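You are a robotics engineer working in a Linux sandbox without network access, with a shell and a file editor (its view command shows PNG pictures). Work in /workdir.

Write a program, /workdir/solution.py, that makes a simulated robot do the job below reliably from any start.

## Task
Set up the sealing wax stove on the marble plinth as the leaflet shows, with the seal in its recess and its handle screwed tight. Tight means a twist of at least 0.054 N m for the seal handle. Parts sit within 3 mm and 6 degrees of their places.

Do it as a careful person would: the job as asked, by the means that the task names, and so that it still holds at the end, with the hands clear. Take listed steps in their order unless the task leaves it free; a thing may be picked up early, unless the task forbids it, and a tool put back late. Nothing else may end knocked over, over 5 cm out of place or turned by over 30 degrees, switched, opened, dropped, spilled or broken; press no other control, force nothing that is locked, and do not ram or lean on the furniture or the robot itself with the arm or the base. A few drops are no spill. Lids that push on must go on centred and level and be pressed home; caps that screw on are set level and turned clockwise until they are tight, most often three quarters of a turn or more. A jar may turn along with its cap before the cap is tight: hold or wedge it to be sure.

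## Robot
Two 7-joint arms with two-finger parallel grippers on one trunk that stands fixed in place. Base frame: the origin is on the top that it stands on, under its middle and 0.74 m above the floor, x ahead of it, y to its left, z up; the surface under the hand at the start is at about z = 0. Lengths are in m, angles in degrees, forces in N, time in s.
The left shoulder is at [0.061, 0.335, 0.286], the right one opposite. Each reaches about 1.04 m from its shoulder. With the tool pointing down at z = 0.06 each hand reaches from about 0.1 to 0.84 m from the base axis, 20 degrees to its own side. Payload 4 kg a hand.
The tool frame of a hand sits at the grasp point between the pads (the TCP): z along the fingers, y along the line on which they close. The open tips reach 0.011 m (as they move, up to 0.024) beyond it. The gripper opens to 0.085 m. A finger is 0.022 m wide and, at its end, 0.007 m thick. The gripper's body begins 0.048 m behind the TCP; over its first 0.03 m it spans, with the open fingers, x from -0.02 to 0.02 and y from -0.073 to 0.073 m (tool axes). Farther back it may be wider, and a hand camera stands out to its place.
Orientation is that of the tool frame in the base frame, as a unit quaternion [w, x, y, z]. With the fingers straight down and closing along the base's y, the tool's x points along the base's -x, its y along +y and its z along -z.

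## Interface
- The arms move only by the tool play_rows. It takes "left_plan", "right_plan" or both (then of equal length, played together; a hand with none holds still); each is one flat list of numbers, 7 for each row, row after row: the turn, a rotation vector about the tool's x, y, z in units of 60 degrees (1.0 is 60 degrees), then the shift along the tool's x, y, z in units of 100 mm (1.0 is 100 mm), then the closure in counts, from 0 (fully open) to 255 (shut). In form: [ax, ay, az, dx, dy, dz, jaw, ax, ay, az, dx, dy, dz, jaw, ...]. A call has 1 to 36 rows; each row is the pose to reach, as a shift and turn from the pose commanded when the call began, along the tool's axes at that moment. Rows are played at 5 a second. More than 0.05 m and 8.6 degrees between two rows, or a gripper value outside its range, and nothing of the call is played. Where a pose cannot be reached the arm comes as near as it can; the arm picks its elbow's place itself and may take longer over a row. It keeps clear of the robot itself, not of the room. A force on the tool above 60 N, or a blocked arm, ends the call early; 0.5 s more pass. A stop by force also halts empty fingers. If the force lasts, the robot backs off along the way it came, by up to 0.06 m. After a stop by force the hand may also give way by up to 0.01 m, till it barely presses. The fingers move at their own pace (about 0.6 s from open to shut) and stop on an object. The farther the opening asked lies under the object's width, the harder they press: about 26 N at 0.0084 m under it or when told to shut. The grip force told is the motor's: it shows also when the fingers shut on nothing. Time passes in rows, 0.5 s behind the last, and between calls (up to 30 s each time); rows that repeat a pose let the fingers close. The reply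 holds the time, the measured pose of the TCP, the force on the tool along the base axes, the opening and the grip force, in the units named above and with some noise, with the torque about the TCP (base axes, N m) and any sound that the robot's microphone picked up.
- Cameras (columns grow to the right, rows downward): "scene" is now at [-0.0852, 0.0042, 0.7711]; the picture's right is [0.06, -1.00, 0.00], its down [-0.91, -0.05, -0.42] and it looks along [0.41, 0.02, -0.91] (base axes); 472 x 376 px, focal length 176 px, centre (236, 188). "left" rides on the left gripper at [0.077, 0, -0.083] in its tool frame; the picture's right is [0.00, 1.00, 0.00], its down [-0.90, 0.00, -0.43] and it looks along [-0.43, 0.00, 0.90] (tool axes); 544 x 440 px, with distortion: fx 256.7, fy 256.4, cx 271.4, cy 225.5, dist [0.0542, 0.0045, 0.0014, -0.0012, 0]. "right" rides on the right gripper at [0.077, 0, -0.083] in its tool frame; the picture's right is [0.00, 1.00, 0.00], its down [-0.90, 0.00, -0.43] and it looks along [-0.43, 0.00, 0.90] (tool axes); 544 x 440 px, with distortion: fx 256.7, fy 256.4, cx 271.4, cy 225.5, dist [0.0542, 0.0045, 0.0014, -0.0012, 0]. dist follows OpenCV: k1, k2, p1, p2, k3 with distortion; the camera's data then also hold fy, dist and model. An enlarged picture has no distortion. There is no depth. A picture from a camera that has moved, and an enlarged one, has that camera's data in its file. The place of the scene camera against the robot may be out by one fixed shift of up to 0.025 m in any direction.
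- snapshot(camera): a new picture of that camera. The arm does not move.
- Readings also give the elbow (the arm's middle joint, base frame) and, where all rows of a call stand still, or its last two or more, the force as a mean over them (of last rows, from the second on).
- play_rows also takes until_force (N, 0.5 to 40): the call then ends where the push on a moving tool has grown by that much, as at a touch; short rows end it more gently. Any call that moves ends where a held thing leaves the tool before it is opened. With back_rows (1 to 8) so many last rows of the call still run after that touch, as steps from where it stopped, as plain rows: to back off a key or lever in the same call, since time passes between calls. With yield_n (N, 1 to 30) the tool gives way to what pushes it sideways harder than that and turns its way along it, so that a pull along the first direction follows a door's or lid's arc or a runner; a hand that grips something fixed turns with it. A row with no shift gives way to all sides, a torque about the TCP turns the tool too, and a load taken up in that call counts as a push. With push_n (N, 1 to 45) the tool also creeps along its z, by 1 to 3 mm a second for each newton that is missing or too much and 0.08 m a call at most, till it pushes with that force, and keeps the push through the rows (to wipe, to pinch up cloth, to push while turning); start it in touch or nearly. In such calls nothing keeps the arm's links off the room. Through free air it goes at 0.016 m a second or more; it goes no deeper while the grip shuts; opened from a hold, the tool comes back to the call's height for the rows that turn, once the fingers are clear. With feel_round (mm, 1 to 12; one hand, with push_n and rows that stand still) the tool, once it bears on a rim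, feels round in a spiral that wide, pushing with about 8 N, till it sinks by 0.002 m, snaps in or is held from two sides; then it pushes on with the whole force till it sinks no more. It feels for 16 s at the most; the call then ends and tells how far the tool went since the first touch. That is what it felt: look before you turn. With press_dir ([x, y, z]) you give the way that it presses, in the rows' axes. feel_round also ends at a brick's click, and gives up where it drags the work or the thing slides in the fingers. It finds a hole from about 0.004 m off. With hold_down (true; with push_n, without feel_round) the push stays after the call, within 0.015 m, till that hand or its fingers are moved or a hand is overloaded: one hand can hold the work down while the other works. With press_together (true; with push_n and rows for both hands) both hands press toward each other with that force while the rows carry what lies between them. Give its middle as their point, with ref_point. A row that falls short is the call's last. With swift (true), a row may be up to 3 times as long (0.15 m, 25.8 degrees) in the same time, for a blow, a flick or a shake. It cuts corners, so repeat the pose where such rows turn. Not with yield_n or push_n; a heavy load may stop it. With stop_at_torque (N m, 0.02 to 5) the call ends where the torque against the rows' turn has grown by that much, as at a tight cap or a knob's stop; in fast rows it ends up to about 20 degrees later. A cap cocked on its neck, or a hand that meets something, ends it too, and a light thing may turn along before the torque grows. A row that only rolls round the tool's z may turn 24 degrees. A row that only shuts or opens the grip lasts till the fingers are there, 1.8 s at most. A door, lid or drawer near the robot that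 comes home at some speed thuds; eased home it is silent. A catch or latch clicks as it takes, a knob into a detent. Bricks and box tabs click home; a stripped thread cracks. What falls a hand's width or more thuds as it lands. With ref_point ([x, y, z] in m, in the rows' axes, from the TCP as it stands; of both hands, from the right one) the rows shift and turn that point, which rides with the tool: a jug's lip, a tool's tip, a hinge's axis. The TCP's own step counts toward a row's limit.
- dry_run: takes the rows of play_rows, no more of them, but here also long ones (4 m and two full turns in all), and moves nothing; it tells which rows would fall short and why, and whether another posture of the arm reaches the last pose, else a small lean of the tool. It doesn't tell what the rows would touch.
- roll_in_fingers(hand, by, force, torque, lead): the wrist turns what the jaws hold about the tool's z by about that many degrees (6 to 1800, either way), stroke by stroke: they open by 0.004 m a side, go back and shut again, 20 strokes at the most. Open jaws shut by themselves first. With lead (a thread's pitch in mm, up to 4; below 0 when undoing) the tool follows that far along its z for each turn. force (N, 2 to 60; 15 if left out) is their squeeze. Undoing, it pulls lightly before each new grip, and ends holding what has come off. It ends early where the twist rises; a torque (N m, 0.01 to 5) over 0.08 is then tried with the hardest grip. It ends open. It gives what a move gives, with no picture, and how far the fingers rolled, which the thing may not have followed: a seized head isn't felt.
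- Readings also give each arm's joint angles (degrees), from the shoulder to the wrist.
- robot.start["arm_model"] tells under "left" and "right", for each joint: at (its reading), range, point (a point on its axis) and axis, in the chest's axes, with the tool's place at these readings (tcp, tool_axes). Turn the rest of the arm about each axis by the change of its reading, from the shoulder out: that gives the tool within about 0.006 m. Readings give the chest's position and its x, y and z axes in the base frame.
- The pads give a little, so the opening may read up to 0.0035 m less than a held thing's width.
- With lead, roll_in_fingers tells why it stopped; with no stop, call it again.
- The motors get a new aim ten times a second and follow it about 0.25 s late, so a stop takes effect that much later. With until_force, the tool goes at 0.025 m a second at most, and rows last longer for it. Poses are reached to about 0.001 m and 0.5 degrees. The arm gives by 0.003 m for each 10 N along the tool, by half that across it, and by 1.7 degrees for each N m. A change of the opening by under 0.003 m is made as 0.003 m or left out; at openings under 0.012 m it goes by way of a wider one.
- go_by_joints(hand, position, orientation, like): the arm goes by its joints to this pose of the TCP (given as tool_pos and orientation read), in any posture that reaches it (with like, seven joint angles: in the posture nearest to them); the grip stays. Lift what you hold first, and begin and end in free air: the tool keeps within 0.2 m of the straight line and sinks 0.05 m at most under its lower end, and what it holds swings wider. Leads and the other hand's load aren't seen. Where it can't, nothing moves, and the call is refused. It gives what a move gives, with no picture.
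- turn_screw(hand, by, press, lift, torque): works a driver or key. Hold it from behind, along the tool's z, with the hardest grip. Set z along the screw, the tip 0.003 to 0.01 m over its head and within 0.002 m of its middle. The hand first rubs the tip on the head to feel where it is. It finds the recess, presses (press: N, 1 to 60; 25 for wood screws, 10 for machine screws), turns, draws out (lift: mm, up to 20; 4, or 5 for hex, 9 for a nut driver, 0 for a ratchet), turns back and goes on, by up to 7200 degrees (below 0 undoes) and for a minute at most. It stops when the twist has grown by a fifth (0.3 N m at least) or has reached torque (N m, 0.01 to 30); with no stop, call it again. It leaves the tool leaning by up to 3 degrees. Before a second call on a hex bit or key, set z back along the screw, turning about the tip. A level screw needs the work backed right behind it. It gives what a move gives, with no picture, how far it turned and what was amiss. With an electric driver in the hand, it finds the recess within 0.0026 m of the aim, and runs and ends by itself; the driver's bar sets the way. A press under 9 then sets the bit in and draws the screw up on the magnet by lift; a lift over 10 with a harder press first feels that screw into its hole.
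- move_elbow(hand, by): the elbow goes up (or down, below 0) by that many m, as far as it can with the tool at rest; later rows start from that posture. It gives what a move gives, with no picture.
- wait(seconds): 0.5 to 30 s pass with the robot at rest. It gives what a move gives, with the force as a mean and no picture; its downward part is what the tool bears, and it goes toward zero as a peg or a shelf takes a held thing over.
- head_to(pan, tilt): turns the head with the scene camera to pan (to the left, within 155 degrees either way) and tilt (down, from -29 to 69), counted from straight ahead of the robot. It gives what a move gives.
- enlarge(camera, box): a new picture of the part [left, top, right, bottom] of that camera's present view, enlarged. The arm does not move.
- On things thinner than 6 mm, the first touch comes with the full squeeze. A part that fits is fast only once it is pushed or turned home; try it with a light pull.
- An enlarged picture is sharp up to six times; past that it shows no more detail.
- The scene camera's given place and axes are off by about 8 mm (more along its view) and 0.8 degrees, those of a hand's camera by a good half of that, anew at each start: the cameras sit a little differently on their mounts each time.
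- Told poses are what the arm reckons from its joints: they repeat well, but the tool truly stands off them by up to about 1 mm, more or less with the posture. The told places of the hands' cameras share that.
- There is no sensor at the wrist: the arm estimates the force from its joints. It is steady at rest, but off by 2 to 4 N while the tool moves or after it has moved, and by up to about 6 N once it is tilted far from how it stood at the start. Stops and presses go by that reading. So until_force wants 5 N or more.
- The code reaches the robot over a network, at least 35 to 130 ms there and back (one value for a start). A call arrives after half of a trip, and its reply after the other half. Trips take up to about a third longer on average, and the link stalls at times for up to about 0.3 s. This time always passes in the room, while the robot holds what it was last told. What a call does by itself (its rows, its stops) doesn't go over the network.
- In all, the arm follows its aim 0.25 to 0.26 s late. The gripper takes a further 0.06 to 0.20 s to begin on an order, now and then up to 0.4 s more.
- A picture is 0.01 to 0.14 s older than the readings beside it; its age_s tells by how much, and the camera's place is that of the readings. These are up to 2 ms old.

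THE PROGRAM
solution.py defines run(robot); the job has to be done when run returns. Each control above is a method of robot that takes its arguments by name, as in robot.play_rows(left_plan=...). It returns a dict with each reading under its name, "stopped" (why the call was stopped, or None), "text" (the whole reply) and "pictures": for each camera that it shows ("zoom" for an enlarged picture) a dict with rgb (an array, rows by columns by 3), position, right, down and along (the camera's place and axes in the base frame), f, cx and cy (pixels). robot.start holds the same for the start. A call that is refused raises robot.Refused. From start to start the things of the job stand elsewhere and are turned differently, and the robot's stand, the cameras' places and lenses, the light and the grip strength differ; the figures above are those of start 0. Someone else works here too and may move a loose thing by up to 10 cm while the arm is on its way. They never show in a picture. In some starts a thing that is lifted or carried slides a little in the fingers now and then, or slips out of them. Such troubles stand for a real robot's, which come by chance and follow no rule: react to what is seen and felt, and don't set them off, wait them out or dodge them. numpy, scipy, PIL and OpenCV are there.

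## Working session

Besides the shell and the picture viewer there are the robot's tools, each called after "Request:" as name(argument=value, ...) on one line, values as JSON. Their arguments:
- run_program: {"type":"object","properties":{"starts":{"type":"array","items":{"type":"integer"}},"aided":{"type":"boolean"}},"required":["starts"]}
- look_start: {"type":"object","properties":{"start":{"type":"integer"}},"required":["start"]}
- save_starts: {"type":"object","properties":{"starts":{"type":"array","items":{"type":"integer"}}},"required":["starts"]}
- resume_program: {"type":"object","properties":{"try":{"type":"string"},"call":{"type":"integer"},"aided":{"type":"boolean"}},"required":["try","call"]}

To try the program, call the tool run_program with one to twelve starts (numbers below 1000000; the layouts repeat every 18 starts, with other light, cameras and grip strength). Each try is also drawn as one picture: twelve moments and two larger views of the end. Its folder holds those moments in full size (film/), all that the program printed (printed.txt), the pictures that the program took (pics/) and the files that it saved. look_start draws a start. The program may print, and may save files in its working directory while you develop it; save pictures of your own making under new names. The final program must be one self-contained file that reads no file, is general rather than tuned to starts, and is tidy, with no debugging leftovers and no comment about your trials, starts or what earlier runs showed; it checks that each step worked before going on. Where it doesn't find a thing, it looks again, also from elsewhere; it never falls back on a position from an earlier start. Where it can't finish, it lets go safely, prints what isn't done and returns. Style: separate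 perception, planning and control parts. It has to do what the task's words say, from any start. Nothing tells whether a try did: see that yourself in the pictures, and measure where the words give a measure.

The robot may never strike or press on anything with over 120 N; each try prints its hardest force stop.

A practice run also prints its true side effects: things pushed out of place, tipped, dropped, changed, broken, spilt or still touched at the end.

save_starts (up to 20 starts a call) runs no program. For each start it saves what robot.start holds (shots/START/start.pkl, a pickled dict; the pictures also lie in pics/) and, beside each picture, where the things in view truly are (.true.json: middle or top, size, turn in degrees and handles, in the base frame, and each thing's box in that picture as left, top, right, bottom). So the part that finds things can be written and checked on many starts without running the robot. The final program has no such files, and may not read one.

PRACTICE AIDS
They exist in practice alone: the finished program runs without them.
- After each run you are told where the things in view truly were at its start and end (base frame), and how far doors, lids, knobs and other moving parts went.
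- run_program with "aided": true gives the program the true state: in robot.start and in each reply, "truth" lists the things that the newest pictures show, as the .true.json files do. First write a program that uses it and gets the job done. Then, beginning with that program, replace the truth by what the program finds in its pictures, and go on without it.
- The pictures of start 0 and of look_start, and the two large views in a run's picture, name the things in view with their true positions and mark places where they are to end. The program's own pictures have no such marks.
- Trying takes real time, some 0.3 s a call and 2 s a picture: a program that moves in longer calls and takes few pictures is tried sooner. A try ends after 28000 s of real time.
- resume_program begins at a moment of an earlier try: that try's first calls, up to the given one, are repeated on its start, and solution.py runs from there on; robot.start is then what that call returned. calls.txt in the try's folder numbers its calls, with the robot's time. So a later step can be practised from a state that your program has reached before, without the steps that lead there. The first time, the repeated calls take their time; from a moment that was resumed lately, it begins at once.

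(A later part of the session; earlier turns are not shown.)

```bash
cd /workdir && cat src/20_perception.py
```

```text
# ======================================================================================
# Perception: fitting the shapes to the edges in the hand cameras' pictures
# ======================================================================================

# Tones are (brightness, red over blue, green over both) as logarithms, counted from the board's blue.
TONES = {
    BLUE: ((-2.0, -0.5, -0.12), (0.9, 0.28, 0.12)),
    WHITE: ((0.2, 0.33, -0.10), (3.0, 0.92, 0.10)),
    GREY: ((-3.0, 0.20, -0.12), (3.0, 0.92, 0.10)),
    DARK: ((-3.0, 0.25, -0.12), (0.3, 0.85, 0.10)),
    BRASS: ((-2.0, 0.10, 0.11), (3.0, 4.00, 2.00)),
    WOOD: ((-2.0, 0.85, -0.16), (0.7, 1.90, 0.04)),
    TAN: ((0.0, 0.90, 0.02), (3.0, 1.70, 0.17)),
    PURPLE: ((-2.0, -0.2, -2.00), (1.0, 0.90, -0.20)),
    MIRROR: ((-9.0, -9.0, -9.00), (9.0, 9.00, 9.00)),
}
TONE_SOFTNESS = np.array([0.4, 0.16, 0.06], np.float32)
CAMERA_MOUNT = at(77, 0, -83) @ turn(Y, -25.4) @ turn(Z, 90)
PICTURE_SIZE, PICTURE_MIDDLE = np.array([544, 440]), np.array([271.4, 225.5])
PICTURE_FOCAL, PICTURE_BULGE = 256.5, 0.0542

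Edges = namedtuple("Edges", "points pixels normals colours outline weights")


def tones(rgb):
    red, green, blue = cv2.split(np.log(rgb + np.float32(4)))
    return cv2.merge([green, red - blue, green - (red + blue) / 2])


def board_blue(rgb):
    """The tone of the board in a picture of which it fills a good part."""
    all_tones = tones(cv2.blur(rgb.astype(np.float32), (3, 3))).reshape(-1, 3)
    return np.median(all_tones[all_tones[:, 1] < np.percentile(all_tones[:, 1], 8) + 0.15], 0)


def sample(image, pixels):
    flat = pixels.astype(np.float32).reshape(len(pixels), -1, 2)
    values = cv2.remap(image, flat, None, cv2.INTER_LINEAR, borderMode=cv2.BORDER_REPLICATE)
    return values.reshape(pixels.shape[:-1] + image.shape[2:])


def contrast(a, b):
    """How plainly two colours differ, from 0 to 1."""
    difference = length(a - b) / (length(a + b) / 2 + 30)
    return difference ** 2 / (difference ** 2 + 0.1 ** 2)


@dataclass
class Camera:
    """What is learnt about a hand's camera: its pose on the tool and the board's tone in it."""
    mount: np.ndarray
    blue: np.ndarray = None

    def box(self, tool, point, radius):
        """The part of the picture that shows a ball about point, or None if that is out of view."""
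        x, y, depth = carry(inverse(tool @ self.mount), point)
        if depth < 0.03:
            return None
        slant = np.array([x, y]) / depth
        middle = PICTURE_MIDDLE + PICTURE_FOCAL * slant * (1 + PICTURE_BULGE * slant @ slant)
        size = PICTURE_FOCAL * radius / depth
        if (middle < size / 2).any() or (middle > PICTURE_SIZE - size / 2).any():
            return None
        half = np.clip(size * (1 + slant @ slant / 2), 37, 180) * np.array([1.23, 1])
        middle = np.clip(middle, half + 1, PICTURE_SIZE - half - 1)
        return [*(middle - half), *(middle + half)]


class View:
    """An enlarged picture, with the pose of the camera that took it."""

    def __init__(self, picture, camera, tool, gap=None):
        self.pose = tool @ camera.mount
        self.eye, self.into = self.pose[:3, 3], inverse(self.pose)
        self.focal, self.centre = float(picture["f"]), np.array([picture["cx"], picture["cy"]], float)
        self.rgb = cv2.GaussianBlur(picture["rgb"].astype(np.float32), (0, 0), 0.8)
        self.size, self.blue, self.maps = np.array(self.rgb.shape[1::-1]), camera.blue, {}
        self.open = np.ones(self.rgb.shape[:2], np.uint8)
        for solid in fingers(gap) + PALM[:1] if gap is not None else []:
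            corners = self.project(carry(tool, solid.surface(1.0)))
            cv2.fillConvexPoly(self.open, cv2.convexHull(corners.astype(np.int32)), 0)
        self.open = cv2.erode(self.open, np.ones((7, 7), np.uint8))

    def project(self, points):
        local = carry(self.into, points)
        return self.focal * local[..., :2] / np.maximum(local[..., 2:], 0.01) + self.centre

    def onto_level(self, pixels, height):
        """Where the rays of the pixels meet a level."""
        slant = (np.asarray(pixels) - self.centre) / self.focal
        rays = slant @ self.pose[:3, :2].T + self.pose[:3, 2]
        return self.eye + rays * (height - self.eye[2]) / np.minimum(rays[..., 2:], -0.05)

    def scale(self, point):
        """Pixels a metre at this point."""
        return self.focal / max(carry(self.into, point)[2], 0.01)

    def facing(self, shape, pose):
        """How far the shape's top is turned to the camera, from -1 to 1."""
        return unit(self.eye - carry(pose, shape.middle)) @ pose[:3, 2]

    def shows(self, pixels):
        column, row = np.clip(pixels, 0, self.size - 1).astype(int).T
        return ((pixels > 2) & (pixels < self.size - 3)).all(1) & (self.open[row, column] > 0)

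    def likeness(self, colour):
        """How much each pixel looks like the colour, from 0 to 1."""
        if colour not in self.maps:
            low, high = np.array(TONES[colour], np.float32)
            tone = tones(self.rgb) - self.blue
            inside = np.minimum(tone - low, high - tone) / TONE_SOFTNESS
            self.maps[colour] = np.clip(inside.min(2) + 0.5, 0, 1).astype(np.float32)
        return self.maps[colour]

    @cached_property
    def glare(self):
        """How far each pixel is washed out to white, as polished metal may be."""
        return np.clip((self.rgb[..., :2].min(2) - 225) / 20, 0, 1)

    def speck(self, point):
        """By what share the darkest spot close to the point is darker than what lies round it."""
        offsets = np.array(list(product(np.arange(-6, 6.1, 0.25), repeat=2)))
        patch = sample(self.rgb, self.project(point) + offsets * MM * self.scale(point)).mean(1).reshape(49, 49)
        patch = cv2.GaussianBlur(patch, (0, 0), 1)
        filled = cv2.morphologyEx(patch, cv2.MORPH_CLOSE, np.ones((13, 13)))
        return (1 - patch / filled)[12:-12, 12:-12].max()

    def step(self, points, offset):
        """How much brighter it is just beyond each point than just short of it, from -1 to 1; 0 out of view."""
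        ends = [self.project(points + sign * offset) for sign in (1, -1)]
        beyond, short = (np.log(sample(self.rgb, pixels).mean(1) + 25) for pixels in ends)
        return np.tanh((beyond - short) / 0.06) * self.shows(ends[0])

    def own_colour(self, colours, pixels):
        result = np.zeros(pixels.shape[:-1], np.float32)
        for colour in set(colours):
            result[colours == colour] = sample(self.likeness(colour), pixels[colours == colour])
        return result

    def edges(self, shape, pose, others=()):
        """The shape's edge points that should show in this picture."""
        points, tangents, outward, colours, outline = shape.edges(carry(inverse(pose), self.eye))
        points, tangents, outward = carry(pose, points), tangents @ pose[:3, :3].T, outward @ pose[:3, :3].T
        pixels = self.project(points)
        along, out = (self.project(points + MM * d) - pixels for d in (tangents, outward))
        normals = unit(along[:, ::-1] * [1, -1])
        normals *= np.where((normals * out).sum(1) < 0, -1, 1)[:, None]
        middle, shown = carry(pose, shape.middle), self.shows(pixels)
        for other in others:
            if length(other.middle - middle) < other.shape.radius + shape.radius + 0.06:
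                shown[shown] = ~meets(other, points[shown], self.eye - points[shown])
        foreshortening = np.minimum(length(along) / (self.scale(middle) * MM), 1)
        weights = foreshortening * np.where(outline, 1, 0.4) * np.where(colours == MIRROR, 0.3, 1)
        return Edges(*(c[shown] for c in (points, pixels, normals, colours, outline, weights)))

    def evidence(self, edges, pixels, side):
        """How well each edge point is borne out at the pixels, looking side pixels to either side."""
        step = side * edges.normals[:, None]
        inner, outer = pixels - step, pixels + step
        own, other = self.own_colour(edges.colours, inner), self.own_colour(edges.colours, outer)
        own = np.maximum(own, sample(self.glare, inner) * (edges.colours == BRASS)[:, None])
        colour = own * (1 - 0.5 * other * edges.outline[:, None])
        return contrast(sample(self.rgb, inner), sample(self.rgb, outer)) * (0.1 + 0.9 * colour)

    def slide(self, shape, pose, reach, others=()):
        """The best score of the shape when moved across the picture by up to reach, and that move."""
        edges, scale = self.edges(shape, pose, others), self.scale(carry(pose, shape.middle))
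        if len(edges.points) < 12:
            return 0.0, np.zeros(3)
        edges = Edges(*(column[::1 + len(edges.points) // 130] for column in edges))
        side = max(1.5, min(0.06 * shape.radius, reach / 2) * scale)
        steps = side * np.arange(-(count := int(reach * scale / side + 0.5)), count + 1)
        moves = np.stack(np.meshgrid(steps, steps), -1).reshape(-1, 2)
        scores = edges.weights @ self.evidence(edges, edges.pixels[:, None] + moves, side)
        scores *= (1 - 0.05 * (length(moves) / (reach * scale)) ** 2) / (edges.weights.sum() + 3)
        return scores.max(), self.pose[:3, :2] @ moves[scores.argmax()] / scale

    def nearest_edges(self, edges, reach):
        """For each edge point: how many pixels outward the picture's edge lies, and how plain it is."""
        count, side = int(reach / 0.6) + 2, 1.2
        offsets = 0.6 * np.arange(-count, count + 1)
        pixels = edges.pixels[:, None] + offsets[:, None] * edges.normals[:, None]
        across, along = side * edges.normals[:, None], 1.5 * edges.normals[:, None, ::-1] * [1, -1]
        inner, outer = (sum(sample(self.rgb, pixels + sign * across + k * along) for k in (-1, 0, 1)) / 3
                        for sign in (-1, 1))
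        slope = length(inner - outer)
        peak = (slope[:, 1:-1] >= slope[:, :-2]) & (slope[:, 1:-1] > slope[:, 2:])
        plain = np.sqrt(contrast(inner, outer) * self.evidence(edges, pixels, 3.0))[:, 1:-1] * peak
        best = (plain * np.exp(-(offsets[1:-1] / reach) ** 2)).argmax(1)
        rows = np.arange(len(best))
        before, top, after = (slope[rows, best + k] for k in range(3))
        fine = np.clip((before - after) / (2 * (before - 2 * top + after) - 1e-6), -0.5, 0.5)
        return offsets[best + 1] + 0.6 * fine, plain[rows, best]

    def support(self, shape, pose, others=()):
        """The share of the shape's edges that the picture shows where they should be."""
        edges = self.edges(shape, pose, others)
        if len(edges.points) < 12:
            return None
        near = max(1.0, 0.45 * MM * self.scale(carry(pose, shape.middle)))
        offsets, plain = self.nearest_edges(edges, 2 * near)
        return edges.weights @ (plain * np.exp(-(offsets / near) ** 2 / 2)) / (edges.weights.sum() + 3)

    @cached_property
    def ridges(self):
        """The pixels on the picture's edges, and how plain each is."""
        grey = np.log(cv2.GaussianBlur(self.rgb, (0, 0), 0.8).mean(2) + 25)
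        slopes = [cv2.Sobel(grey, cv2.CV_32F, *order, scale=1 / 8) for order in ((1, 0), (0, 1))]
        steepness = np.hypot(*slopes)
        faintest = 1e4 * max(0.008, 2.5 * np.median(steepness))
        lines = cv2.Canny(*(np.int16(1e4 * slope) for slope in slopes), faintest, 1.7 * faintest, L2gradient=True)
        rows, columns = np.nonzero(lines * self.open)
        return np.c_[columns, rows], np.tanh(steepness[rows, columns] / 0.025)

    def explained(self, shape, pose, others=()):
        """The share of the picture's edges of the shape's colour near it that the shape accounts for."""
        edges, middle = self.edges(shape, pose, others), carry(pose, shape.middle)
        pixels, plain = self.ridges
        coloured = cv2.dilate(self.likeness(shape.solids[0].colour), np.ones((5, 5)))[pixels[:, 1], pixels[:, 0]]
        near = (length(pixels - self.project(middle)) < 1.5 * shape.radius * self.scale(middle)) & (coloured > 0.5)
        offsets = (pixels[near, None] - edges.pixels) / (MM * self.scale(middle))
        across = (offsets * edges.normals).sum(2)
        match = np.exp(-(across / 0.8) ** 2 - (length(offsets) / 2.5) ** 4).max(1, initial=0)
        return plain[near] @ match / (plain[near].sum() + 1)


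Fit = namedtuple("Fit", "pose support")


def fit(shape, guess, views, slack, reach=0.0, others=(), axes=np.eye(3)):
    """The pose near guess at which the shape's edges lie on those in the views.

    slack says how far the pose is likely to lie from guess: along the three axes (mm) and about
    them (degrees). All views but the last may be off by a shift of their own, as the arm is.
    """
    pose, start = guess, carry(guess, shape.middle)
    shifts = np.array([view.slide(shape, guess, reach, others)[1] if reach else np.zeros(3) for view in views])
    pose, shifts = shift(shifts[-1]) @ pose, shifts - shifts[-1]
    stiffness = np.kron(np.eye(2), axes.T) / (np.asarray(slack) * np.repeat([MM, np.pi / 180], 3))[:, None]
    count = 3 + 3 * len(views)
    for width in np.array([2.2, 1.6, 1.1, 0.8, 0.6, 0.5]) * MM * (1 + shape.radius / 0.05):
        middle, sights = carry(pose, shape.middle), []
        for k, view in enumerate(views):
            edges = view.edges(shape, shift(shifts[k]) @ pose, others)
            if len(edges.points) >= 12:
                pixels = max(2.0, width * view.scale(middle))
                offsets, plain = view.nearest_edges(edges, pixels)
                gradient = np.stack([((view.project(edges.points + 1e-5 * axis) - edges.pixels) * edges.normals).sum(1)
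                                     for axis in (X, Y, Z)], 1) / 1e-5
                rows = np.zeros((len(offsets), count + 3))
                rows[:, :6] = np.hstack([gradient, np.cross(edges.points - middle - shifts[k], gradient)])
                rows[:, 6 + 3 * k:9 + 3 * k] = gradient
                weights = edges.weights * plain * 60 / (edges.weights.sum() + 30)
                sights.append((rows[:, :count], offsets, weights, pixels / 3))
        prior = np.eye(count) / (1.5 * MM)
        prior[:6, :6] = stiffness
        strayed = np.r_[middle - start, np.radians(rotation_vector(pose @ inverse(guess))), shifts[:-1].ravel()]
        step = np.zeros(count)
        for softness in (2, 1.4, 1, 1):
            normal, pull = prior.T @ prior, -prior.T @ prior @ strayed
            for rows, offsets, weights, noise in sights:
                weighted = rows.T * weights / (1 + ((offsets - rows @ step) / (softness * noise)) ** 2) ** 2
                normal, pull = normal + weighted @ rows, pull + weighted @ offsets
            step = np.linalg.solve(normal, pull)
        pose = shift(step[:3]) @ turn_about(middle, np.degrees(step[3:6])) @ pose
        shifts[:-1] += step[6:].reshape(-1, 3)
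    supports = [view.support(shape, shift(offset) @ pose, others) for view, offset in zip(views, shifts)]
    return Fit(pose, [support or 0.0 for support in supports])


def fit_held(part, tool, view, others, just_taken):
    """The pose of a part between the fingers: where it was, unless it has plainly slid down or swung in them."""
    axes, pinch = turn(Z, heading(tool[:3, 1]) - 90)[:3, :3], carry(tool, 12 * MM * Z)
    slack = (2, 0.5, 0.3, 0.5, 0.5, 0.5) if just_taken else [0.2] * 6
    firm = fit(part.shape, part.pose, [view], slack, 0, others, axes)
    options = [(max(firm.support[0] + 0.08, 0.25), firm.pose)]
    for swing, drop in product((0, -12, 12, -24, 24), (0, 6, 12)):
        guess = at(0, 0, -drop) @ turn_about(pinch, tool[:3, 1], swing) @ part.pose
        slid = fit(part.shape, guess, [view], (2, 0.5, 5, 2, 8, 2), 4 * MM, others, axes)
        off, turned = part.shape.misfit(part.pose, slid.pose)
        options.append((slid.support[0] - 0.003 * (off / MM + turned), slid.pose))
    return max(options, key=lambda option: option[0])[1]


def calibrate(pictures, blue, gap):
    """A hand's camera with its true pose on the tool, from where both open finger pads show in its pictures."""
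    views = [View(picture, Camera(CAMERA_MOUNT, blue), np.eye(4)) for picture in pictures]
    pads = [pad(gap, side) for side in (-1, 1)]
    both = Shape("pads", pads[0].solids + pads[1].solids)
    poses = [fit(both, shift(depth * MM * view.pose[:3, 2]), [view], (10, 10, 10, 0.5, 0.5, 0.5), 10 * MM).pose
             for view, depth in product(views, range(-20, 21, 4))]
    best = max(poses, key=lambda pose: sum(min(view.support(each, pose) or 0 for each in pads) for view in views))
    return Camera(inverse(best) @ CAMERA_MOUNT, blue)
```

```bash
cd /workdir && cat src/10_geometry.py
```

```text
"""Sets up the sealing wax stove as its leaflet shows.

The file has five parts: shapes, perception, planning, control and the job itself.
Lengths are in metres (shape tables in millimetres), angles in degrees, poses 4 x 4 matrices.
"""
from collections import namedtuple
from contextlib import suppress
from dataclasses import dataclass, field
from functools import cached_property, lru_cache
from itertools import islice, product

import cv2
import numpy as np
from scipy.spatial import ConvexHull
from scipy.spatial.transform import Rotation

MM = 1e-3
X, Y, Z = np.eye(3)


# ======================================================================================
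# Shapes: poses, solids, and the things of the job
# ======================================================================================

def shift(offset):
    pose = np.eye(4)
    pose[:3, 3] = offset
    return pose


def at(x, y, z):
    return shift(np.array([x, y, z]) * MM)


def turn(axis, degrees=1.0):
    """The pose that turns about axis by degrees times the length of axis."""
    pose = np.eye(4)
    pose[:3, :3] = cv2.Rodrigues(np.radians(np.asarray(axis, float) * degrees))[0]
    return pose


def turn_about(point, axis, degrees=1.0):
    return shift(point) @ turn(axis, degrees) @ shift(-np.asarray(point))


def inverse(pose):
    result = np.eye(4)
    result[:3, :3] = pose[:3, :3].T
    result[:3, 3] = -pose[:3, 3] @ pose[:3, :3]
    return result


def carry(pose, points):
    return points @ pose[:3, :3].T + pose[:3, 3]


def length(vectors):
    return np.sqrt(np.square(vectors).sum(-1))


def unit(vectors):
    return vectors / (length(vectors)[..., None] + 1e-12)


def angle_between(a, b):
    return np.degrees(np.arccos(np.clip((unit(a) * unit(b)).sum(-1), -1, 1)))


def rotation_vector(pose):
    return Rotation.from_matrix(pose[..., :3, :3]).as_rotvec(degrees=True)


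def heading(vector):
    return np.degrees(np.arctan2(vector[..., 1], vector[..., 0]))


def wrap(degrees, period=360.0):
    return (degrees + period / 2) % period - period / 2


def aligning(a, b):
    """The axis and angle of the least turn that brings direction a onto direction b."""
    axis = np.cross(a, b)
    if length(axis) < 1e-9:
        axis = np.cross(a, X if abs(a[0]) < 0.9 else Y)
    return unit(axis), angle_between(a, b)


def spread(low, high, spacing):
    """The middles of equal cells, about spacing long, between low and high."""
    count = max(1, round((high - low) / spacing))
    return low + (np.arange(count) + 0.5) * (high - low) / count


def span(low, high, spacing):
    """Equal steps, spacing long at most, from low to high."""
    return np.linspace(low, high, int(np.ceil((high - low) / spacing)) + 1)


class Solid:
    """A simple body within a shape. An edge point has a tangent and the normals of two faces."""

    def __init__(self, colour, frame):
        self.colour, self.frame, self.into = colour, frame, inverse(frame)

    def distance(self, points):
        return self.own_distance(carry(self.into, points))

    def edges(self, eye):
        points, *directions = self.own_edges(carry(self.into, eye))
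        return [carry(self.frame, points)] + [d @ self.frame[:3, :3].T for d in directions]

    def surface(self, spacing):
        points = self.own_surface(spacing)
        return carry(self.frame, points)


def outside(a, b):
    """The distance from a corner's two faces, given the signed distance from each."""
    return np.where((a > 0) & (b > 0), np.hypot(a, b), np.maximum(a, b))


class Round(Solid):
    """A body turned about its z, from (z, radius) pairs."""

    def __init__(self, colour, profile, frame=np.eye(4)):
        super().__init__(colour, frame)
        self.z, self.r = np.array(profile, float).T * MM

    def own_distance(self, p):
        radial = np.hypot(p[..., 0], p[..., 1]) - np.interp(p[..., 2], self.z, self.r)
        return outside(radial, np.maximum(self.z[0] - p[..., 2], p[..., 2] - self.z[-1]))

    def side(self, z, phi):
        """Points of the turned side, with the slope's direction and the normal at them."""
        k = np.clip(np.searchsorted(self.z, z) - 1, 0, len(self.z) - 2)
        slope = (np.diff(self.r) / np.diff(self.z))[k][:, None]
        out = np.stack([np.cos(phi), np.sin(phi), 0 * phi], 1)
        points = out * np.interp(z, self.z, self.r)[:, None] + np.outer(z, Z)
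        return points, unit(out * slope + Z), unit(out - slope * Z)

    def ring(self, k):
        """The edge points round the profile's kth corner, and whether that is one of the two rims."""
        count = int(np.clip(self.r[k] / MM * 3, 10, 48))
        phi = spread(0, 2 * np.pi, 2 * np.pi / count)
        (points, _, below), (_, _, above) = (self.side(np.full(count, self.z[k] + d), phi) for d in (-1e-7, 1e-7))
        rim = np.full(count, k in (0, len(self.z) - 1))
        if rim[0]:
            above = np.tile(Z if k else -Z, (count, 1))
        return points, unit(np.cross(Z, below)), below, above, rim

    @cached_property
    def rings(self):
        return [np.concatenate(column) for column in zip(*map(self.ring, range(len(self.z))))]

    def own_edges(self, eye):
        *rings, rim = self.rings
        facing = [((eye - rings[0]) * normals).sum(1) > 0 for normals in rings[2:]]
        rings = [column[rim | (facing[0] != facing[1])] for column in rings]
        z = spread(self.z[0], self.z[-1], 2 * MM)
        radius = np.interp(z, self.z, self.r)
        slope = (np.interp(z + 1e-6, self.z, self.r) - radius) / 1e-6
        cosine = (radius + slope * (eye[2] - z)) / (np.hypot(eye[0], eye[1]) + 1e-9)
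        z, half = z[abs(cosine) < 0.9], np.arccos(cosine[abs(cosine) < 0.9])
        points, tangents, normals = self.side(np.r_[z, z], np.arctan2(eye[1], eye[0]) + np.r_[half, -half])
        lean = 0.01 * unit(eye - points)
        limbs = (points, tangents, normals + lean, normals - lean)
        return [np.vstack(pair) for pair in zip(rings, limbs)]

    def own_surface(self, spacing):
        rings = [(z, np.interp(z, self.z, self.r)) for z in np.union1d(self.z, span(*self.z[[0, -1]], spacing))]
        rings += [(self.z[end], r) for end in (0, -1) for r in spread(0, self.r[end], spacing)]
        return np.array([(r * np.cos(phi), r * np.sin(phi), z) for z, r in rings
                         for phi in spread(0, 2 * np.pi, min(spacing / r, np.pi / 4))])


class Block(Solid):
    """A box about the origin of its frame, with the edges along its z rounded."""

    def __init__(self, colour, size, frame, rounding=0.0):
        super().__init__(colour, frame)
        self.half, self.rounding = np.array(size, float) * MM / 2, rounding * MM

    def own_distance(self, p):
        x, y = (abs(p[..., k]) - self.half[k] + self.rounding for k in (0, 1))
        return outside(outside(x, y) - self.rounding, abs(p[..., 2]) - self.half[2])

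    @cached_property
    def creases(self):
        rows = []
        for along, a, b in ((X, Y, Z), (Y, X, Z), (Z, X, Y))[:2 if self.rounding else 3]:
            reach = self.half @ along - self.rounding
            for sa, sb, t in product((-1, 1), (-1, 1), spread(-reach, reach, max(2 * MM, reach / 12))):
                rows.append(((sa * a + sb * b) * self.half + t * along, along, sa * a, sb * b))
        return list(np.array(rows).transpose(1, 0, 2))

    def own_edges(self, eye):
        return self.creases

    def own_surface(self, spacing):
        points = np.array(list(product(*(span(-half, half, spacing) for half in self.half))))
        points = points[(abs(points) > self.half - 1e-6).any(1)]
        core = np.clip(points[:, :2], self.rounding - self.half[:2], self.half[:2] - self.rounding)
        beyond = points[:, :2] - core
        points[:, :2] = core + unit(beyond) * np.minimum(length(beyond), self.rounding)[:, None]
        return points


@dataclass(eq=False)
class Shape:
    """Solids less holes.

    order: how often it repeats about its z (0: every turn looks alike).
    mark: the colours that give it away in a picture, with that patch's middle and radius.
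    rests: the tilts about its y at which it lies on a level floor.
    leans: (tilt, spin about its z) pairs in which it may lean on a step.
    reversible: whether its two ends are alike.
    details: solids that show in pictures but are in nothing's way.
    """
    name: str
    solids: list
    holes: list = field(default_factory=list)
    order: int = 1
    mark: tuple = None
    rests: tuple = (0,)
    leans: tuple = ()
    reversible: bool = False
    details: list = field(default_factory=list)

    def distance(self, points):
        result = np.min([solid.distance(points) for solid in self.solids], 0)
        for hole in self.holes:
            result = np.maximum(result, -hole.distance(points))
        return result

    @cached_property
    def skin(self):
        """Points all over the surface, closer together on the smaller solids."""
        sizes = [length(np.ptp(solid.surface(1.0), axis=0)) for solid in self.solids]
        return np.vstack([solid.surface(max(4 * MM, size / 12)) for solid, size in zip(self.solids, sizes)])

    @cached_property
    def corners(self):
        """The corners of the box round it."""
        return np.array(list(product(*zip(self.skin.min(0), self.skin.max(0)))))

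    @cached_property
    def middle(self):
        return self.corners.mean(0)

    @cached_property
    def radius(self):
        return length(self.skin - self.middle).max()

    @cached_property
    def girth(self):
        return 2 * length(self.skin[:, :2]).max()

    @cached_property
    def end_for_end(self):
        return turn_about(self.middle, X, 180)

    def misfit(self, a, b):
        """How far two poses of the shape lie apart, and by what angle, taking those that look alike as one."""
        change = inverse(a) @ b
        tilt = angle_between(change[:3, 2], Z)
        spin = abs(wrap(heading(change[:3, 0]), 360 / self.order)) if self.order else 0
        return length(carry(change, self.middle) - self.middle), max(spin, min(tilt, 180 - tilt * self.reversible))

    def nearest_rest(self, up):
        """Of the shape's own directions that point up when it rests, the nearest to up."""
        spins = range(0, 360, 360 // self.order) if self.order else [heading(up)]
        ups = [carry(turn(Z, spin) @ turn(Y, tilt), Z) for tilt, spin in product(self.rests, spins)]
        return max(ups, key=lambda rest: rest @ up)

    def edges(self, eye):
        """The edge points that show from eye: points, tangents, outward, colours, on the outline."""
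        columns = []
        for solid in self.solids + self.holes + self.details:
            points, tangents, first, second = solid.edges(eye)
            hollow = solid in self.holes
            first = -first if hollow else first
            facing = [np.einsum("ij,ij->i", normal, eye - points) > 0 for normal in (first, second)]
            shown = facing[1] & (second[:, 2] ** 2 > 0.9) if hollow else facing[0] | facing[1]
            outline = facing[0] != facing[1]
            for other in self.solids:
                if not hollow and other is not solid and other.colour == solid.colour:
                    outline[outline] = ~meets(other, points[outline], points[outline] - eye)
            colours = np.full(len(points), solid.colour)
            columns.append([c[shown] for c in (points, tangents, first + second, colours, outline)])
        columns = [np.concatenate(column) for column in zip(*columns)]
        shown = ~meets(self, columns[0], eye - columns[0])
        return [column[shown] for column in columns]


def meets(body, points, directions):
    """Which of the rays from the points run into the body."""
    return body.distance(points[:, None] + unit(directions)[:, None] * RAY_STEPS[:, None]).min(1) < -0.1 * MM


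RAY_STEPS = np.r_[0.5, 1, 2, 3.5, np.arange(5, 30, 3), np.arange(32, 115, 6)] * MM
BLUE, WHITE, GREY, DARK, BRASS, WOOD, TAN, PURPLE, MIRROR = range(9)

# The plinth's own frame: x runs from the ring to the recess, z = 0 is its underside.
RING_X, RECESS_X, PLINTH_TOP = -35, 52, 24
CORNERS = [(-21, -21), (-21, 21), (21, 21), (21, -21)]
BOARD_TOP = 11 * MM

BOARD = Shape("board", [Block(BLUE, (280, 800, 11), at(0, 0, 5.5))])
HOLDER = Shape("pillar holder", [Block(TAN, (30, 30, 12), at(0, 0, 6), 3)], [Round(TAN, [(2, 3.4), (12, 3.4)])])
STAND = Shape("plate stand", [Block(TAN, (36, 36, 12), at(0, 0, 6), 3)])
REST = Shape("spoon rest", [Block(TAN, (60, 60, 12), at(0, 0, 6), 3)], [Round(TAN, [(0, 14.4), (12, 14.4)])])
PEG = Shape("peg", [Round(TAN, [(0, 3.5), (13, 3.5)])])
# What is built onto the board, in the board's own frame.
FITTINGS = [(HOLDER, at(x, y, 11)) for x, y in product((-80, -10), (240, 300))]
FITTINGS += [(STAND, at(20, 160, 11)), (REST, at(30, -260, 11)), (PEG, at(-76, -248, 11))]

PLINTH = Shape(
    "plinth",
    [Block(GREY, (169.98, 99.98, 23.9), at(0, 0, 11.95), 8), Block(WHITE, (170, 100, 0.1), at(0, 0, 23.95), 8),
     Round(BRASS, [(24, 21.8), (29, 21.8)], at(RING_X, 0, 0)),
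     Block(PURPLE, (24.9, 24.9, 0.1), at(RECESS_X, 0, 17.95))],
    [Round(BRASS, [(24, 19.6), (29, 19.6)], at(RING_X, 0, 0)),
     Block(WHITE, (24.9, 24.9, 6), at(RECESS_X, 0, 21))]
    + [Round(WHITE, [(14, 3.4), (24, 3.4)], at(RING_X + x, y, 0)) for x, y in CORNERS],
    mark=([WHITE], (0, 0, 24), 55))
TEA_LIGHT = Shape(
    "tea light",
    [Round(MIRROR, [(0.1, 18.1), (1, 19), (15.9, 18.99)]),
     Round(WHITE, [(15.9, 18), (16, 19)]), Round(WHITE, [(0, 18), (0.1, 17)])],
    order=0, mark=([WHITE], (0, 0, 16), 19), rests=(0, 90, 180), leans=((10, 0), (20, 0)),
    details=[Block(GREY, (1.2, 1.2, 5), at(0, 0, 18.5))])
WICK = 17.5 * MM * Z
PILLAR = Shape(
    "pillar",
    [Round(BRASS, [(0, 2), (1.5, 3), (9, 3)]), Round(BRASS, [(9, 6), (57, 6)]),
     Round(BRASS, [(57, 3), (64.5, 3), (66, 2)])],
    order=0, mark=([BRASS], (0, 0, 33), 9), rests=(0, 90, 180), leans=((75, 0), (60, 0)), reversible=True)
PLATE = Shape(
    "plate", [Block(DARK, (58, 58, 8), at(0, 0, 4), 4)],
    [Round(DARK, [(0, 14.4), (8, 14.4)])] + [Round(DARK, [(0, 3.74), (8, 3.74)], at(x, y, 0)) for x, y in CORNERS],
    order=4, mark=([DARK], (0, 0, 8), 30), leans=((15, 0),))
SPOON = Shape(
    "spoon",
    [Round(BRASS, [(-9.1, 7.9), (-5.2, 12.2), (0, 13.6)]), Round(BRASS, [(0, 18), (2.1, 18)]),
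     Round(BRASS, [(0, 1.9), (22.8, 1.9)], at(-16, 0, 2.3) @ turn(Y, -74.7)),
     Round(WOOD, [(37.7, 4.5), (50, 6.2), (82.8, 6.2), (88, 4)], at(0, 0, 8.7) @ turn(Y, -90))],
    mark=([PURPLE, BRASS], (0, 0, 3), 12), rests=(9, 191), leans=((0, 0), (17, 0), (40, 0), (60, 0), (-20, 0)))
HEAD = Shape(
    "seal head",
    [Block(BRASS, (24, 24, 14), at(0, 0, 7)), Round(BRASS, [(14, 8.3), (17, 8.3)]),
     Round(BRASS, [(17, 4.15), (25.8, 4.15), (27, 3)])],
    order=4, mark=([BRASS], (0, 0, 9), 13), rests=(0, 90, 125, 180), leans=((20, 45), (35, 0), (65, 0)))
HANDLE = Shape(
    "seal handle",
    [Round(BRASS, [(0, 9.3), (13.9, 9.3)]),
     Round(WOOD, [(13.9, 8.5), (24, 6.2), (32, 8.7), (40, 11.2), (48, 14.1), (56, 14.45), (62, 14.45),
                  (66, 14.1), (70, 11.2), (75, 3.9)])],
    order=0, mark=([WOOD], (0, 0, 52), 15), rests=(0, 84), leans=((74, 0), (96, 0)))

# The leaflet's steps: each part with its seat in the plinth's frame.
STEPS = [(TEA_LIGHT, at(RING_X, 0, 24))] + [(PILLAR, at(RING_X + x, y, 15)) for x, y in CORNERS]
STEPS += [(PLATE, at(RING_X, 0, 72)), (SPOON, at(RING_X, 0, 80)),
          (HEAD, at(RECESS_X, 0, 18)), (HANDLE, at(RECESS_X, 0, 41))]
SCREWED_HOME = at(RECESS_X, 0, 36)


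def tip_reach(gap):
    """How far the finger tips stand beyond the tool's point; they swing forward as they close."""
    return (11 + np.sqrt(57 ** 2 - (gap / MM / 2 - 5) ** 2) - np.sqrt(57 ** 2 - 37.5 ** 2)) * MM


def fingers(gap):
    half, tip = gap / MM / 2, tip_reach(gap) / MM
    return [solid for side in (-1, 1) for solid in (
        Block(DARK, (22, 39, 7.5), at(0, side * (half + 3.75), tip - 19.5) @ turn(X, 90), 4),
        Block(DARK, (18, 9, 34), at(0, side * (half + 10), tip - 24)),
        Block(DARK, (36, 33 + 0.12 * half, 20), at(0, side * (0.94 * half + 16.5), tip - 51)))]


def pad(gap, side):
    """The end of a finger in detail: a dark skin on a lighter back, and the rounded corner next to the camera."""
    half, tip = gap / MM / 2, tip_reach(gap) / MM
    layers = [Block(DARK, (22, 37.5, thickness), at(0, side * (half + middle), tip - 18.75) @ turn(X, 90), 4)
              for middle, thickness in ((0.55, 1.1), (3.65, 5.1))]
    corner = Round(DARK, [(-2.8, 4), (2.8, 4)], at(7, side * (half + 3.1), tip - 4) @ turn(X, 90))
    return Shape("pad", layers + [corner])


PALM = [Block(DARK, (38, 146, 58), at(0, 0, -77)), Round(DARK, [(-190, 42), (-106, 38)]),
        Round(DARK, [(-330, 48), (-190, 46)]), Block(DARK, (26, 34, 38), at(-44, 0, -104)),
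        Block(DARK, (66, 40, 44), at(68, 0, -104)), Block(DARK, (50, 90, 32), at(56, 0, -158))]


@lru_cache(maxsize=None)
def hand(gap_mm):
    """The hand with its camera and wrist in the tool frame, for an opening in whole millimetres."""
    return Shape("hand", fingers(gap_mm * MM) + PALM)


@dataclass(eq=False)
class Thing:
    """A shape at a pose. views are the pictures in which it has been seen there."""
    shape: Shape
    pose: np.ndarray
    views: list = field(default_factory=list)

    @property
    def middle(self):
        return carry(self.pose, self.shape.middle)

    @property
    def bottom(self):
        return carry(self.pose, self.shape.skin)[:, 2].min()

    def distance(self, points):
        return self.shape.distance(carry(inverse(self.pose), points))
```

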